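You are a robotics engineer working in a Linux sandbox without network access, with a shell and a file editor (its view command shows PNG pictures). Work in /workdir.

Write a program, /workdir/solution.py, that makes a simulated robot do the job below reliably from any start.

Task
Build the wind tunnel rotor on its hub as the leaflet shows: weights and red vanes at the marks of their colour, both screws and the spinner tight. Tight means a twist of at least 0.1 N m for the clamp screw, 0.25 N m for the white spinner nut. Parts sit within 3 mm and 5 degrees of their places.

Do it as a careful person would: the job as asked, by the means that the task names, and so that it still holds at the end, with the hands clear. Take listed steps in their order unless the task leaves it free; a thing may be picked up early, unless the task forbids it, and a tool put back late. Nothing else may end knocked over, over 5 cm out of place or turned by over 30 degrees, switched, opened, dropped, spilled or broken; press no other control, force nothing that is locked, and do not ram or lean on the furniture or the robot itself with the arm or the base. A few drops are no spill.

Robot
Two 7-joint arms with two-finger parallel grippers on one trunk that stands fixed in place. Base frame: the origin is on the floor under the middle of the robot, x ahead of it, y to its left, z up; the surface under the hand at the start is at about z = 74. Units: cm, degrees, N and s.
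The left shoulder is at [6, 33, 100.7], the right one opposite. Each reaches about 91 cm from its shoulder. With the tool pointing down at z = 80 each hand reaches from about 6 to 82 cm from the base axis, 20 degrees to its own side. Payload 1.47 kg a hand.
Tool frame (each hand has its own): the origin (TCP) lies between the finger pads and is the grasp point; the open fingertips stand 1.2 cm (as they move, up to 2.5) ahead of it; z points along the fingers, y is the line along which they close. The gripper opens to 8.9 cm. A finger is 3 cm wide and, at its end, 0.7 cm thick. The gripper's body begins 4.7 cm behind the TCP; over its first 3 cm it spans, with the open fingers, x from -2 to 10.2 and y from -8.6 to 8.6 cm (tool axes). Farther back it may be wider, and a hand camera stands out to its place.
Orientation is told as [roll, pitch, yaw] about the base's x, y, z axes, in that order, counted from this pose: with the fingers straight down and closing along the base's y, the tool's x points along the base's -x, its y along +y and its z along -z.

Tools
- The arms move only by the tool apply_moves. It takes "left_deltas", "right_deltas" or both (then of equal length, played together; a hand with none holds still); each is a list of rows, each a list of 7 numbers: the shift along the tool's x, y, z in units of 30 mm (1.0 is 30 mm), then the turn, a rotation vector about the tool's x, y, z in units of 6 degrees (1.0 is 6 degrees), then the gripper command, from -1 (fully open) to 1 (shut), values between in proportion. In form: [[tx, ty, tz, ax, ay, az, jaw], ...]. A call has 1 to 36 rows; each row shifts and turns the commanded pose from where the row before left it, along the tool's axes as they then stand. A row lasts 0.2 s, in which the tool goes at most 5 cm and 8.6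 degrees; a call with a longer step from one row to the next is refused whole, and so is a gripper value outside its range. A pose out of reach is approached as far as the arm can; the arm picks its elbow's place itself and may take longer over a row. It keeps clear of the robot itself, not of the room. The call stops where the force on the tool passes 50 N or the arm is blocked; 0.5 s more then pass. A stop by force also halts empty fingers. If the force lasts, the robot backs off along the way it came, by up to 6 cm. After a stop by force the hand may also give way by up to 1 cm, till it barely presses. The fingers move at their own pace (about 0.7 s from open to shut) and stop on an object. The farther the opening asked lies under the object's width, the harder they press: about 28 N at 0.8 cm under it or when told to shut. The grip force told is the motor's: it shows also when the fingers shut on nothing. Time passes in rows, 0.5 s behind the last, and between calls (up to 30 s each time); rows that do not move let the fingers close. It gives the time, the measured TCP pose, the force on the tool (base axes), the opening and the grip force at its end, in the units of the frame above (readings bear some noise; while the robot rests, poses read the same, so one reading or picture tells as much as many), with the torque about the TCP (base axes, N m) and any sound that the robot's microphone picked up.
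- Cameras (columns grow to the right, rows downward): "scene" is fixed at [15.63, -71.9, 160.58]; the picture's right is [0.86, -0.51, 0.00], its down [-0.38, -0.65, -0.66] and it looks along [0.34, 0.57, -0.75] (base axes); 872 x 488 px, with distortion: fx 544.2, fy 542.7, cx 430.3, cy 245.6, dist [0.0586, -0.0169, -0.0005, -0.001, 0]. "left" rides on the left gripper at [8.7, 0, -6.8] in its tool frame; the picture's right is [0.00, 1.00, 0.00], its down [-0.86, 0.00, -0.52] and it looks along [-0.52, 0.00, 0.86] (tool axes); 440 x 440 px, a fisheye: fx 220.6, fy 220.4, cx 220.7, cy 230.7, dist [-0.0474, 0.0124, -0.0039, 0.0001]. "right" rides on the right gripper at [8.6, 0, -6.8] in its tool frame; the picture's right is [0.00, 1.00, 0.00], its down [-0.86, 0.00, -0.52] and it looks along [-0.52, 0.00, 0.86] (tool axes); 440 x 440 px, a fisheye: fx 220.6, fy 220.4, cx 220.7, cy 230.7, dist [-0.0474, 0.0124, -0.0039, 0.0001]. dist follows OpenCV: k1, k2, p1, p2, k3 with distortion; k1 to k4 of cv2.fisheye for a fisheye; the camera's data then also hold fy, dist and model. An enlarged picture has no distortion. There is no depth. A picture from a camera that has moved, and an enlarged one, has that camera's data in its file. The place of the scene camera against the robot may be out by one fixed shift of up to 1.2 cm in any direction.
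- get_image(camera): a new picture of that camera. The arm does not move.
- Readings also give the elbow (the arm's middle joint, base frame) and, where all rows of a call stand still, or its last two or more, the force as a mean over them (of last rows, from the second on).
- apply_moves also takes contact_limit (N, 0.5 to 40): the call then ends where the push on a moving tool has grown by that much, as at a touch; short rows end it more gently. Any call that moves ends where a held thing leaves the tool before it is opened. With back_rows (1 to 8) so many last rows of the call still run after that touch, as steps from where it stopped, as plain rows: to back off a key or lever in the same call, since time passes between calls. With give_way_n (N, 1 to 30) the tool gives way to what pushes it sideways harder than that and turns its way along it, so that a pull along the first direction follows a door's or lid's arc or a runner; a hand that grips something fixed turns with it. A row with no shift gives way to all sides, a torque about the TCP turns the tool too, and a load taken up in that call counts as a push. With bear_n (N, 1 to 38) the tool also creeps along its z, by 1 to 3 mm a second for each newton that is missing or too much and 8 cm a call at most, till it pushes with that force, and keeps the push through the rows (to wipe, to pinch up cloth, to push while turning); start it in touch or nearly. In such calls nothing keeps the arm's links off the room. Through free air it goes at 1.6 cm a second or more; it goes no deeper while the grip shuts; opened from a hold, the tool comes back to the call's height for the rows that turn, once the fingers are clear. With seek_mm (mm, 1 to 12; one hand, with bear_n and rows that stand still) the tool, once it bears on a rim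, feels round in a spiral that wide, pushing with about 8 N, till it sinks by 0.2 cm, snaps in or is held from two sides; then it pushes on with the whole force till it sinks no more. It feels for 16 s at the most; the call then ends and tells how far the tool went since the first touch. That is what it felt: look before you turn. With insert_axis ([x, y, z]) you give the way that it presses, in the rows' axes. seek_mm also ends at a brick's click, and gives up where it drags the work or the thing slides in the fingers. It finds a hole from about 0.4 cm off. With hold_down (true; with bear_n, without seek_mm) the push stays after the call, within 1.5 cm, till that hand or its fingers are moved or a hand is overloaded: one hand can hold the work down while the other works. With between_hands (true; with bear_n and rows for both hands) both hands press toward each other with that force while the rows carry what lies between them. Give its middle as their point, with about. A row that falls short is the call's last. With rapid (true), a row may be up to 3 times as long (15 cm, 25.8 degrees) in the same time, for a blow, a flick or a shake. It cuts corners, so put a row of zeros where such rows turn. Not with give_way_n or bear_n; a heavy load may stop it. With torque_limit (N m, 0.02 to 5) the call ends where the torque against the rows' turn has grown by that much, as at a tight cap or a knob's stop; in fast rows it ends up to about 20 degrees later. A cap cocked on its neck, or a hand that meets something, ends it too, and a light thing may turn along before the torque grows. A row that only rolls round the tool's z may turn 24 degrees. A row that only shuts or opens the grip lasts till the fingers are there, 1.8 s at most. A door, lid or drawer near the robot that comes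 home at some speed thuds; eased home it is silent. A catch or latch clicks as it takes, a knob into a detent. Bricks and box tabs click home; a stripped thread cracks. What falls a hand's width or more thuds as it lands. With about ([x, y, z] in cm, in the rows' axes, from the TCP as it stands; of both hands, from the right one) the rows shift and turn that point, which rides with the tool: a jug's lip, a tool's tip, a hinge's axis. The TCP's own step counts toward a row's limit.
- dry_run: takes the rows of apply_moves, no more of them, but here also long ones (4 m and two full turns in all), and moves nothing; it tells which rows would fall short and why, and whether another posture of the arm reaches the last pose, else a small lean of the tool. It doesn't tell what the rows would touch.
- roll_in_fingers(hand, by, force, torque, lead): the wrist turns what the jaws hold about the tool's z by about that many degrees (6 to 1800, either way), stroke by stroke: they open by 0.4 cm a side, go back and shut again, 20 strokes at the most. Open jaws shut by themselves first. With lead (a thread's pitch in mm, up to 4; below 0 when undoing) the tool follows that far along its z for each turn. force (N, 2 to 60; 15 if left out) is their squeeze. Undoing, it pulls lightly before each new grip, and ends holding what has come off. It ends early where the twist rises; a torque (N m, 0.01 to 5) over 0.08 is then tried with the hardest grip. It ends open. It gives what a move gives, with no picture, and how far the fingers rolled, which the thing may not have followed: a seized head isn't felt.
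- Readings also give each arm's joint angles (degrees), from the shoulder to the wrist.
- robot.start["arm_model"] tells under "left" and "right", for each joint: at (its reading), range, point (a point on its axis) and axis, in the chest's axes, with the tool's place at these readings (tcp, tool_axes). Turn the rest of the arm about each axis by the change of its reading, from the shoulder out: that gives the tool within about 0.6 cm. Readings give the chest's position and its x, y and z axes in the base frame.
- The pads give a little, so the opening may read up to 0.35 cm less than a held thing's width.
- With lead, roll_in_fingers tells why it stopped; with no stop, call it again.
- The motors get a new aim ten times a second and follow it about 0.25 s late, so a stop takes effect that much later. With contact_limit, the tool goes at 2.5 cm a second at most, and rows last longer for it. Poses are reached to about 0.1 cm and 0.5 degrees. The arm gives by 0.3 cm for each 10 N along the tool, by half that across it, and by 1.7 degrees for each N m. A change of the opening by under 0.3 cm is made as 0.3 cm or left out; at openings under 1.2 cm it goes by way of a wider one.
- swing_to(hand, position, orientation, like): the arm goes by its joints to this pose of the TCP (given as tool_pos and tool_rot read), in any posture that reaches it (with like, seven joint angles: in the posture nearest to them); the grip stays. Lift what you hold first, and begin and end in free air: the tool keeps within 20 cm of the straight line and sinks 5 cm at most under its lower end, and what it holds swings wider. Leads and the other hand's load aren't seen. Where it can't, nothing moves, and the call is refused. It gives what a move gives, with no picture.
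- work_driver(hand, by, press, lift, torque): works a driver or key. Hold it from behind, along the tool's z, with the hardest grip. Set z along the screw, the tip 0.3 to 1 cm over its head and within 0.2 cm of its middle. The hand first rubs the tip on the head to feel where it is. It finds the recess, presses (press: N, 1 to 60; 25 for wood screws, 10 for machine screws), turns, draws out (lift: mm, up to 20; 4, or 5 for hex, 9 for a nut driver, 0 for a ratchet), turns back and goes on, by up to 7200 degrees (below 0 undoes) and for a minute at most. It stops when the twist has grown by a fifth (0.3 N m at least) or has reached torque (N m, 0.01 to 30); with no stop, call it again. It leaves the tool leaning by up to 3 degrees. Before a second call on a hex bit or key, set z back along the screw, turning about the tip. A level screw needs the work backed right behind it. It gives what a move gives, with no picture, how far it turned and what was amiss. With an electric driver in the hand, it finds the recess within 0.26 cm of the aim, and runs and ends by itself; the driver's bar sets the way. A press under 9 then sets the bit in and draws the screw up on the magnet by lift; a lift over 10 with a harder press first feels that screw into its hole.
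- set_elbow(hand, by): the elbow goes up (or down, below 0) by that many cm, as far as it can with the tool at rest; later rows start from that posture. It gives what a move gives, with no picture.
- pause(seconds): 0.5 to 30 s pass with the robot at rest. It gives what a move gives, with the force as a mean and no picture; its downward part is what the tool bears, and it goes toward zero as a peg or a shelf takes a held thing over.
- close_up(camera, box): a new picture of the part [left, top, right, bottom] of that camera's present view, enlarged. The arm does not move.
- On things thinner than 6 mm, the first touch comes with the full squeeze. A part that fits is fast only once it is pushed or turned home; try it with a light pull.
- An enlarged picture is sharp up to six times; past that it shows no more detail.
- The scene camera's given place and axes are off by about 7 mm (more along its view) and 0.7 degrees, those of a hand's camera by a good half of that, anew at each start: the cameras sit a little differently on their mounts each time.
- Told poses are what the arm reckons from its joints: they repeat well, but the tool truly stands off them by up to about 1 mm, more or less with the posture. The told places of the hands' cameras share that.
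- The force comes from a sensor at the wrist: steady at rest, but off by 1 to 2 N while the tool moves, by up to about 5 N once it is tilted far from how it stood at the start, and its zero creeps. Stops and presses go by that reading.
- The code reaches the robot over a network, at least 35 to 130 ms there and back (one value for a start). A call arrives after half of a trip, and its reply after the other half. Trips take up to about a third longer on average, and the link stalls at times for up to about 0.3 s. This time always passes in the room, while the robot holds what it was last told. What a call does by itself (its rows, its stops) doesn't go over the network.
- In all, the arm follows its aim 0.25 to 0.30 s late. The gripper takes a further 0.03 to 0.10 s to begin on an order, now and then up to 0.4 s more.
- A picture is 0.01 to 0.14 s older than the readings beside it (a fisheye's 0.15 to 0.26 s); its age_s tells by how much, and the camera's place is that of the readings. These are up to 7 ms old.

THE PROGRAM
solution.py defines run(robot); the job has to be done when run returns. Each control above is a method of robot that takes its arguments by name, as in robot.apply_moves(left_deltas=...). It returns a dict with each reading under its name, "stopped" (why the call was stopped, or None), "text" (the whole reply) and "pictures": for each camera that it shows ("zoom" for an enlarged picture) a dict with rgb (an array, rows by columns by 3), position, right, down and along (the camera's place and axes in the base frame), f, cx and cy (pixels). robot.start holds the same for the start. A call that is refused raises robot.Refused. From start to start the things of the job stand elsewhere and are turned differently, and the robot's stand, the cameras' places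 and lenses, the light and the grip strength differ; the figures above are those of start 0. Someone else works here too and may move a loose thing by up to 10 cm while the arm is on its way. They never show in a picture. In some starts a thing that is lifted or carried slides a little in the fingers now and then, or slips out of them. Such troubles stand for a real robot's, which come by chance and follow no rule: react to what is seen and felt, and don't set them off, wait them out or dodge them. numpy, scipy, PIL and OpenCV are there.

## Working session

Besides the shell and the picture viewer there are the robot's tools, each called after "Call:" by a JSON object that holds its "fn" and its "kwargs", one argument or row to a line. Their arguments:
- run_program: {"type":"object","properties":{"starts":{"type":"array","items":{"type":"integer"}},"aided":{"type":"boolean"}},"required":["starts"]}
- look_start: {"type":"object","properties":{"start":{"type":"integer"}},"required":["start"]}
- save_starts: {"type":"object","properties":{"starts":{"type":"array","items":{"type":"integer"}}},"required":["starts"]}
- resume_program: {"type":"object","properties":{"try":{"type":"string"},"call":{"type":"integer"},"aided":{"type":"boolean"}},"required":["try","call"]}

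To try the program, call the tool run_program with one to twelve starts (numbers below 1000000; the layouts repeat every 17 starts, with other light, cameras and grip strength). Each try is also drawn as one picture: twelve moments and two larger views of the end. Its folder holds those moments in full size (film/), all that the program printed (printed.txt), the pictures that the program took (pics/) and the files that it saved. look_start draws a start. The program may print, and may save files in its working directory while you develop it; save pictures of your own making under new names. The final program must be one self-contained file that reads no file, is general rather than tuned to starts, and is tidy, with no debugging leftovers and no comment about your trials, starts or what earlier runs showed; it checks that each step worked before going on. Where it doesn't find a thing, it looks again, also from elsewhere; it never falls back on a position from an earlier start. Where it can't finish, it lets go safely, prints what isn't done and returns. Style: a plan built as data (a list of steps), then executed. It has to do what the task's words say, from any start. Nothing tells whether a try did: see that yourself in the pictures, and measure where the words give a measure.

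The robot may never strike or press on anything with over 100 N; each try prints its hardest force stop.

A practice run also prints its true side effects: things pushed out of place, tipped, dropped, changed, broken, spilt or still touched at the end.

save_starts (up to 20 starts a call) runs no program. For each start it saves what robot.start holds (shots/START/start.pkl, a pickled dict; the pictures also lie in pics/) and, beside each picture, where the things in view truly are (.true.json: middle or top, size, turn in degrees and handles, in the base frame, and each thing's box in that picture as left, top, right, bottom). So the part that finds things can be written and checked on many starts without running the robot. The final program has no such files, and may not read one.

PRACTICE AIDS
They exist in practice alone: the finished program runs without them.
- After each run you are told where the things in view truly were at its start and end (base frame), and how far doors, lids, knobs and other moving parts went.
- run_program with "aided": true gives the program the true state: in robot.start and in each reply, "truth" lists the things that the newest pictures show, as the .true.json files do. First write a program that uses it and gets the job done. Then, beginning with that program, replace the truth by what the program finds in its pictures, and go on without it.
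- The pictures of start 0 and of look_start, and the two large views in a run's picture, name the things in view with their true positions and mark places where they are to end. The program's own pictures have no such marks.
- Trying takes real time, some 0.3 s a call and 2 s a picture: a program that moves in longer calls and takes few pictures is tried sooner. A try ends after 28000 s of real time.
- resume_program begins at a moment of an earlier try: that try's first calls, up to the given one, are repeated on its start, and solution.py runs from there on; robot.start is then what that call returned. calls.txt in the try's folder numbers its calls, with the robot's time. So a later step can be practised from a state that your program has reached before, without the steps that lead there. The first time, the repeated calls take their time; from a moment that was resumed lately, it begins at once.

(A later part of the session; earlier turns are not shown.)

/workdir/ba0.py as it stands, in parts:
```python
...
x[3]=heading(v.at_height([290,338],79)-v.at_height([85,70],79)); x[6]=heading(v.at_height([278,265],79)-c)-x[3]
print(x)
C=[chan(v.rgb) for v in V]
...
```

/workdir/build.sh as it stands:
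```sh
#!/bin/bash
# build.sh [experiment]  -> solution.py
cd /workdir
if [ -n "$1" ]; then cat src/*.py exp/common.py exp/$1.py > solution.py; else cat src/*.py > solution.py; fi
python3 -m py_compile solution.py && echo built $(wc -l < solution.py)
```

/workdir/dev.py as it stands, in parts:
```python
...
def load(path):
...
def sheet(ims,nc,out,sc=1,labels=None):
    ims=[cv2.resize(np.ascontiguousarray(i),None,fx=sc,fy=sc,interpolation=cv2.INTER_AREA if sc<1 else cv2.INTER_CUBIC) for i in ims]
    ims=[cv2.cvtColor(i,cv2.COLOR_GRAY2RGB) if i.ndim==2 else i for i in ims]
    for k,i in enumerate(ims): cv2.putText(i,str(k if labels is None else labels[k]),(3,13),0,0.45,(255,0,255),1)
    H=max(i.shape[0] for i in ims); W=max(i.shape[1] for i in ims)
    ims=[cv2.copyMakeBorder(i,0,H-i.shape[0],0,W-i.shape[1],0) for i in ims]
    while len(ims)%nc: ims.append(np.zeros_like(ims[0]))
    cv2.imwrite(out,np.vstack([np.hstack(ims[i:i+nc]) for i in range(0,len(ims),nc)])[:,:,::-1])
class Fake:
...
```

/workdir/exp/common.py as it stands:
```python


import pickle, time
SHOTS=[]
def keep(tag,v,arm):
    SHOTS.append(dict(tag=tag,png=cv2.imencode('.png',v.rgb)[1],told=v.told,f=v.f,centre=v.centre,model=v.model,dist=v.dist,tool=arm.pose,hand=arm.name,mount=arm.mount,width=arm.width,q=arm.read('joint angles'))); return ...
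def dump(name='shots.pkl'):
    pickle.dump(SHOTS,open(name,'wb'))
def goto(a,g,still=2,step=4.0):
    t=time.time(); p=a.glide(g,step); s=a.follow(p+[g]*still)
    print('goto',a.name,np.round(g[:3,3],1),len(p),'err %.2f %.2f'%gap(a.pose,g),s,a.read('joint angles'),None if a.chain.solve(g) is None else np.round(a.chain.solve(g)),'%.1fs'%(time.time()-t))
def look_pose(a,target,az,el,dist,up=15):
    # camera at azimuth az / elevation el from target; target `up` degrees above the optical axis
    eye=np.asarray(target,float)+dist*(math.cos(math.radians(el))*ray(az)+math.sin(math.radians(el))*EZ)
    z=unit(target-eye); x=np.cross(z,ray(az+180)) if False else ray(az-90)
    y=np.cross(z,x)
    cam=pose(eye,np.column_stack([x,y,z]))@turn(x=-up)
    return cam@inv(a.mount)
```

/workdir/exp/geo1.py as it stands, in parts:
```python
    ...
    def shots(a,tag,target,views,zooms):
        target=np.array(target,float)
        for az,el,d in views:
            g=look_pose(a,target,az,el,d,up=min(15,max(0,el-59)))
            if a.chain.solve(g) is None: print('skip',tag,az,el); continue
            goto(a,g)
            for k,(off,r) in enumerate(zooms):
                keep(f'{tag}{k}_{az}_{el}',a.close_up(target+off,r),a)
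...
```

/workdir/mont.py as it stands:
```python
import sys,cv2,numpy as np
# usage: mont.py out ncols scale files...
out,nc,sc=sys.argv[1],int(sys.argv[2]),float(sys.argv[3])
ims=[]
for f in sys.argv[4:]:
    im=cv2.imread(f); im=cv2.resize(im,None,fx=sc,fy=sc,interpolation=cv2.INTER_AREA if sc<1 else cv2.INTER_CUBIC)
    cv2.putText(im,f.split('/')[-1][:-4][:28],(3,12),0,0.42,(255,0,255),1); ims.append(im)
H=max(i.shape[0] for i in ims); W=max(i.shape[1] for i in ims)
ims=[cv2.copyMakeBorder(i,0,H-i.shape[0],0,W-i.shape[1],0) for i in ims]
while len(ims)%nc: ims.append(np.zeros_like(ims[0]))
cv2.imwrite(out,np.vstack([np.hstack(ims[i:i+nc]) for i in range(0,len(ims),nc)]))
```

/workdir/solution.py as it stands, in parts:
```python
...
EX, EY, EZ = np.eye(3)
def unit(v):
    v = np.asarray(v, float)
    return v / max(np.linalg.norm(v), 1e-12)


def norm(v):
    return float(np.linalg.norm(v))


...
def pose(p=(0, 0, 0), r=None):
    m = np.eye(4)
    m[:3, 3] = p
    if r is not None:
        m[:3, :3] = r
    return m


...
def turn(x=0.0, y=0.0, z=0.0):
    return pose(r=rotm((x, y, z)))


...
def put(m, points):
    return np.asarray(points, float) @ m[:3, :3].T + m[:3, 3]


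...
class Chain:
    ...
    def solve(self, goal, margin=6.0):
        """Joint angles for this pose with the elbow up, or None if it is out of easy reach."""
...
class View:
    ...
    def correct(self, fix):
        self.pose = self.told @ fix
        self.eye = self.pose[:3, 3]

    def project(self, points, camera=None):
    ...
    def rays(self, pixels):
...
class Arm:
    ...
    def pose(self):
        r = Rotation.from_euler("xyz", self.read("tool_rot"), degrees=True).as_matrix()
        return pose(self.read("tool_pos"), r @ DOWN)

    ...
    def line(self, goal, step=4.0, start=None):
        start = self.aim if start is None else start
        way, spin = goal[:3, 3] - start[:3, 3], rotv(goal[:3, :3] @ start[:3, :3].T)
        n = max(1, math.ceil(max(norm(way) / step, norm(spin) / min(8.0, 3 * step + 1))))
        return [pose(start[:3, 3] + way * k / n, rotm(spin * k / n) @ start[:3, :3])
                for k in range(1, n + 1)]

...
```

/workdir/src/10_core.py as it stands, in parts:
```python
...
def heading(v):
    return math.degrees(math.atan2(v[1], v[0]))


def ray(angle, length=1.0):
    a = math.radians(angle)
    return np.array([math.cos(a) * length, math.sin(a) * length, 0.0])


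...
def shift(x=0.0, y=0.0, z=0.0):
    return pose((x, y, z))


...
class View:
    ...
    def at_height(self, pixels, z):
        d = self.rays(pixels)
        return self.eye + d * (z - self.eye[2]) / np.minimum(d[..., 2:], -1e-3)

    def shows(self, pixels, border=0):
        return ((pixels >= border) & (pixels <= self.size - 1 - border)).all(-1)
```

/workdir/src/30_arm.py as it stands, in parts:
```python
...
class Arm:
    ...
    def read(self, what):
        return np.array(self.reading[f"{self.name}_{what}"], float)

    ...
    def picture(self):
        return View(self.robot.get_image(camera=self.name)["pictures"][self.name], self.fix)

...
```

```bash
cd /workdir; sed -i 's/^print(x)$/x=np.array([54.44,-6.23,float(sys.argv[1]),36.6,3.6,1.234,22.5,5.517,8.1,.76,1.543,-.07,0,0,-.1,-.1,-.4]); x[12]=-1.465+.517*(x[2]-77.8); x[13]=1.739-.856*(x[2]-77.8)/' ba0.py; sed -i 's/^for px in.*$//' ba0.py; for z in 79.5 80.2; do python3 ba0.py $z | tail -3 | cut -c1-1400 | sed 's/hub0_180_72.*hub0_180_59/.../'; echo; done
```

```text
[54.441 -6.225 80.635 36.534  3.602  1.233 22.498  5.511  8.097  0.756  1.542 -0.093 -0.019 -0.674 -0.15  -0.084 -0.3  ] 6023 0.00951384748673308
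[54.442 -6.226 80.658 36.531  3.604  1.234 22.503  5.513  8.1    0.757  1.542 -0.093 -0.001 -0.699 -0.137 -0.083 -0.302] 6021 0.00945960248318376
... 223 [0.007 0.006]; hub1_180_59 171 [ 0.007 -0.003]; hub2_180_59 181 [-0.003 -0.003]; hub0_180_30 211 [ 0.011 -0.006]; hub1_180_30 155 [ 0.009 -0.003]; hub2_180_30 175 [ 0.007 -0.005]; hub0_225_30 183 [-0.009 -0.021]; hub1_225_30 158 [-0.014 -0.018]; hub2_225_30 140 [-0.017 -0.017]; hub0_135_30 204 [-0.006  0.05 ]; hub1_135_30 106 [-0.012  0.02 ]; hub2_135_30 142 [-0.016  0.016]; 

[54.441 -6.225 80.641 36.533  3.603  1.234 22.499  5.511  8.097  0.756  1.542 -0.093 -0.015 -0.679 -0.147 -0.084 -0.3  ] 6022 0.00936859251521811
[54.442 -6.226 80.655 36.531  3.604  1.234 22.503  5.512  8.099  0.757  1.542 -0.093 -0.004 -0.696 -0.139 -0.084 -0.303] 6022 0.009442730905697859
... 223 [0.007 0.006]; hub1_180_59 171 [ 0.007 -0.004]; hub2_180_59 181 [-0.003 -0.003]; hub0_180_30 211 [ 0.011 -0.005]; hub1_180_30 155 [ 0.009 -0.003]; hub2_180_30 175 [ 0.006 -0.005]; hub0_225_30 183 [-0.009 -0.021]; hub1_225_30 158 [-0.014 -0.019]; hub2_225_30 140 [-0.017 -0.017]; hub0_135_30 205 [-0.006  0.05 ]; hub1_135_30 106 [-0.012  0.02 ]; hub2_135_30 142 [-0.016  0.016]; 
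```

```bash
cd /workdir; python3 - <<'EOF'
exec(open('/workdir/dev.py').read())
V={v.tag:v for v in load('runs/004_start0/shots.pkl')}
s=['red0_180_70','red0_0_70','red1_180_70','red1_0_70','red1_-90_70','red0_120_28','rack0_194_72','rack0_250_25','rack1_194_72']
sheet([V[t].rgb for t in s],3,'v/a.png',1,s)
s=['spin0_240_10','drv0_240_12','drv1_240_12','drv0_200_12','drv1_200_12','drv1_160_20','tray1_220_25','tray1_180_72','ring0_130_15']
sheet([V[t].rgb[::-1,::-1] for t in s],3,'v/b.png',1,s)
s=['own_8.87','own_3','own_0','grip_0_8.87','grip_0_0','gripall_0','grip_-90_8.87','grip_-90_1.5','gripall_-90']
sheet([V[t].rgb[::-1,::-1] for t in s],3,'v/c.png',1,s)
EOF
```

```text
(no output)
```

View /workdir/v/a.png

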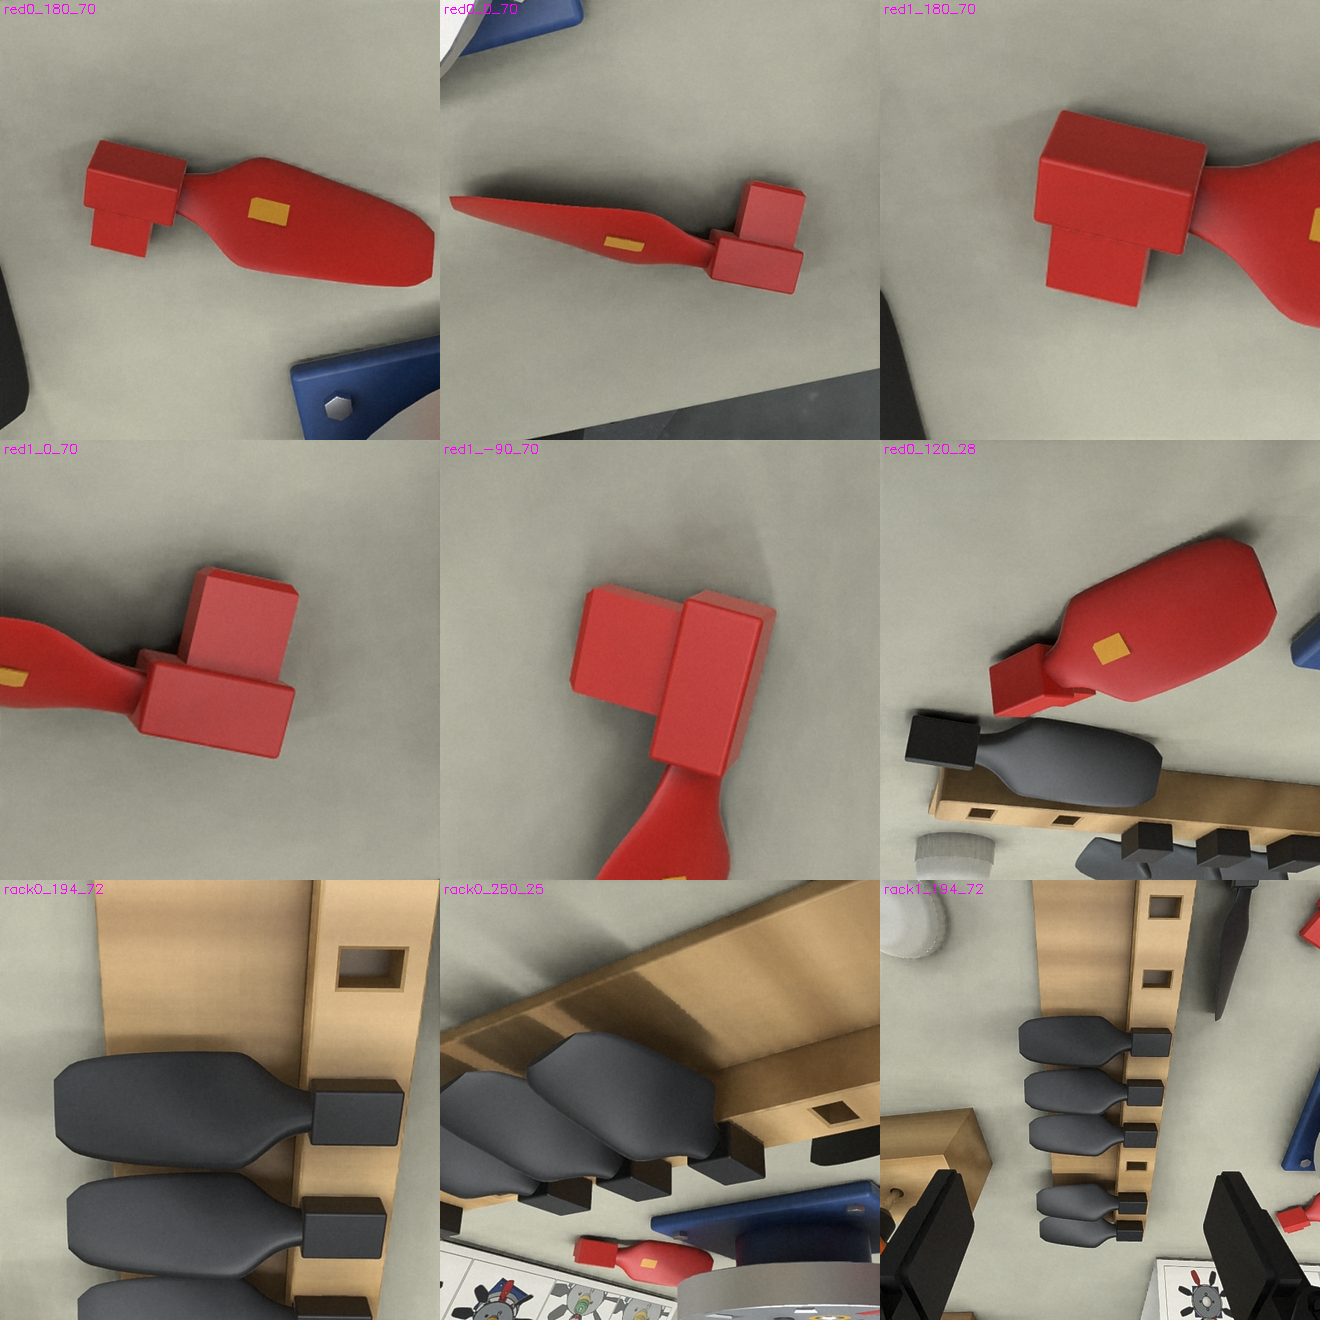

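View /workdir/v/b.png

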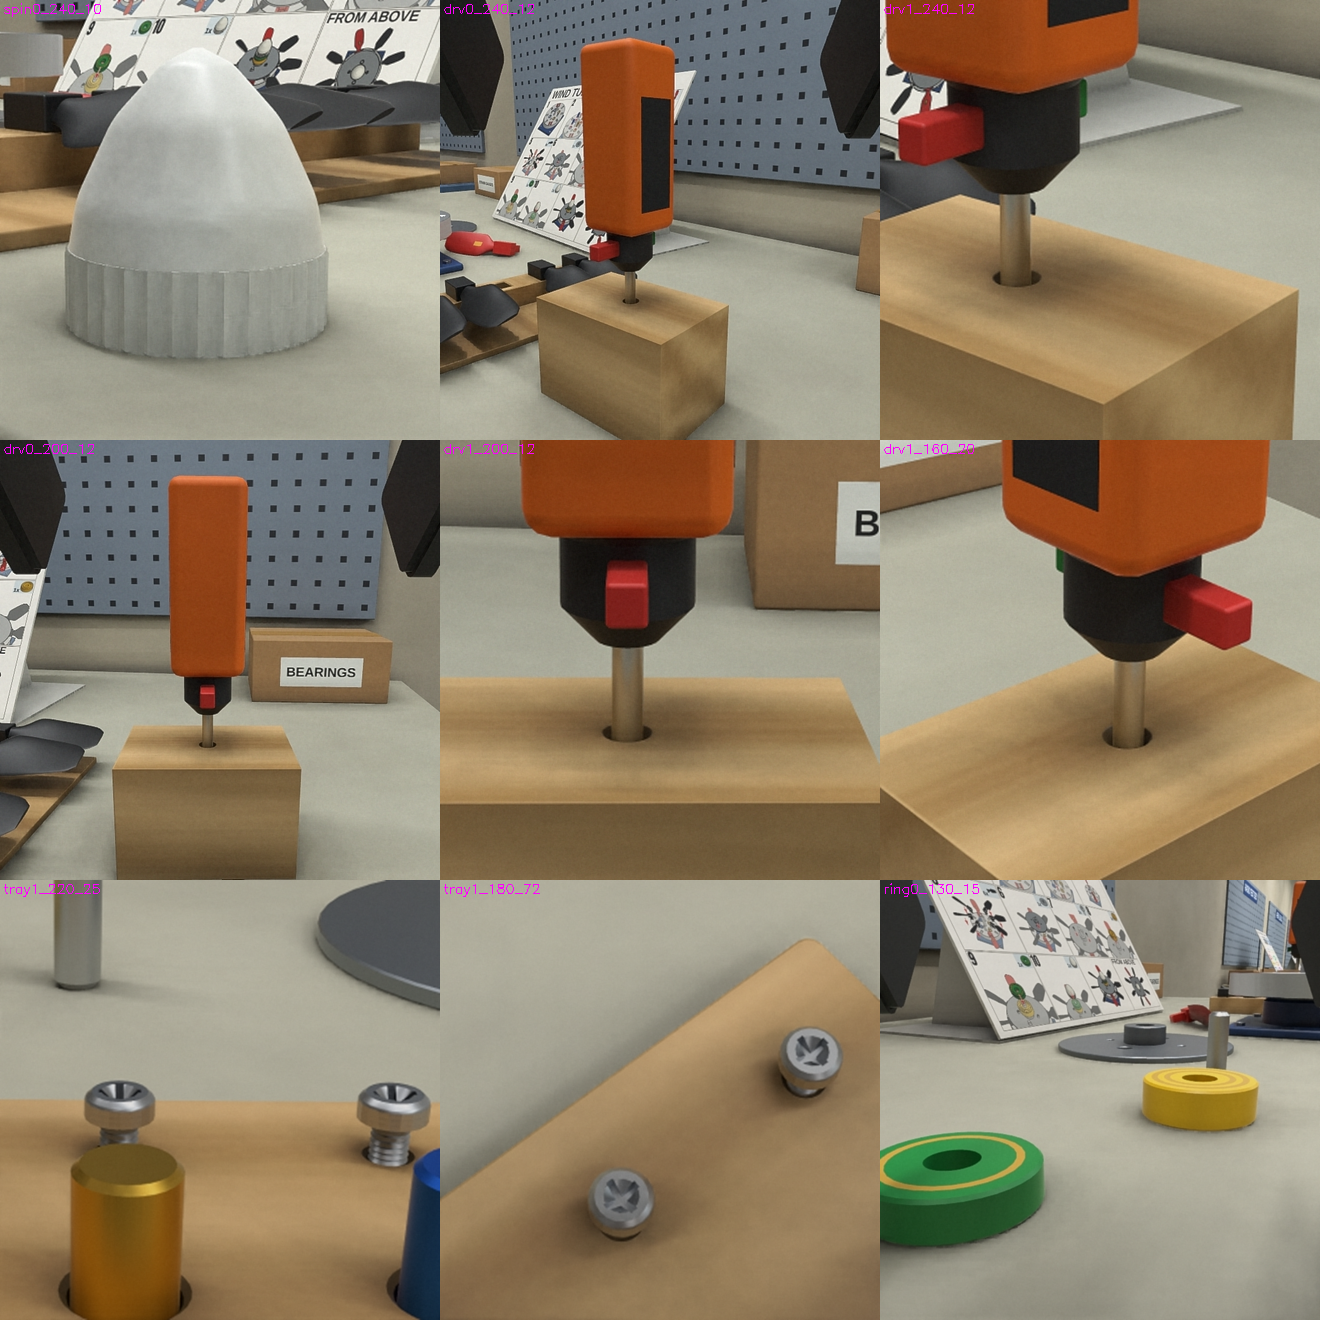

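View /workdir/v/c.png

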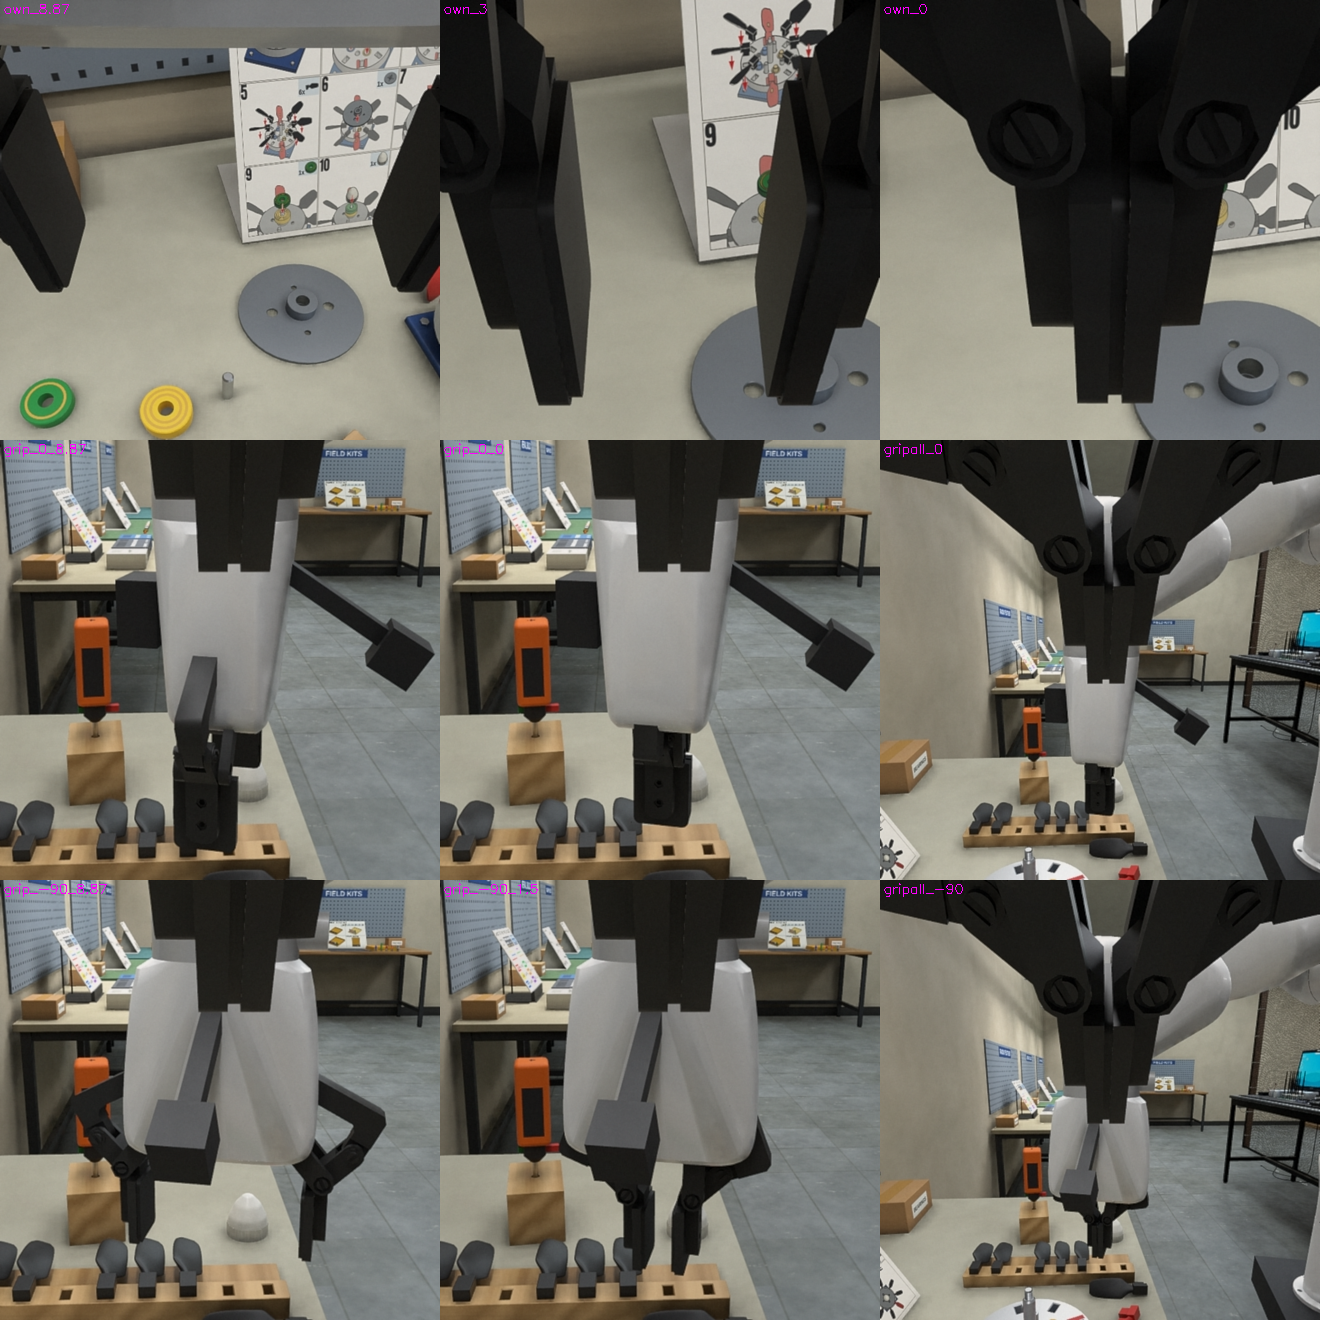

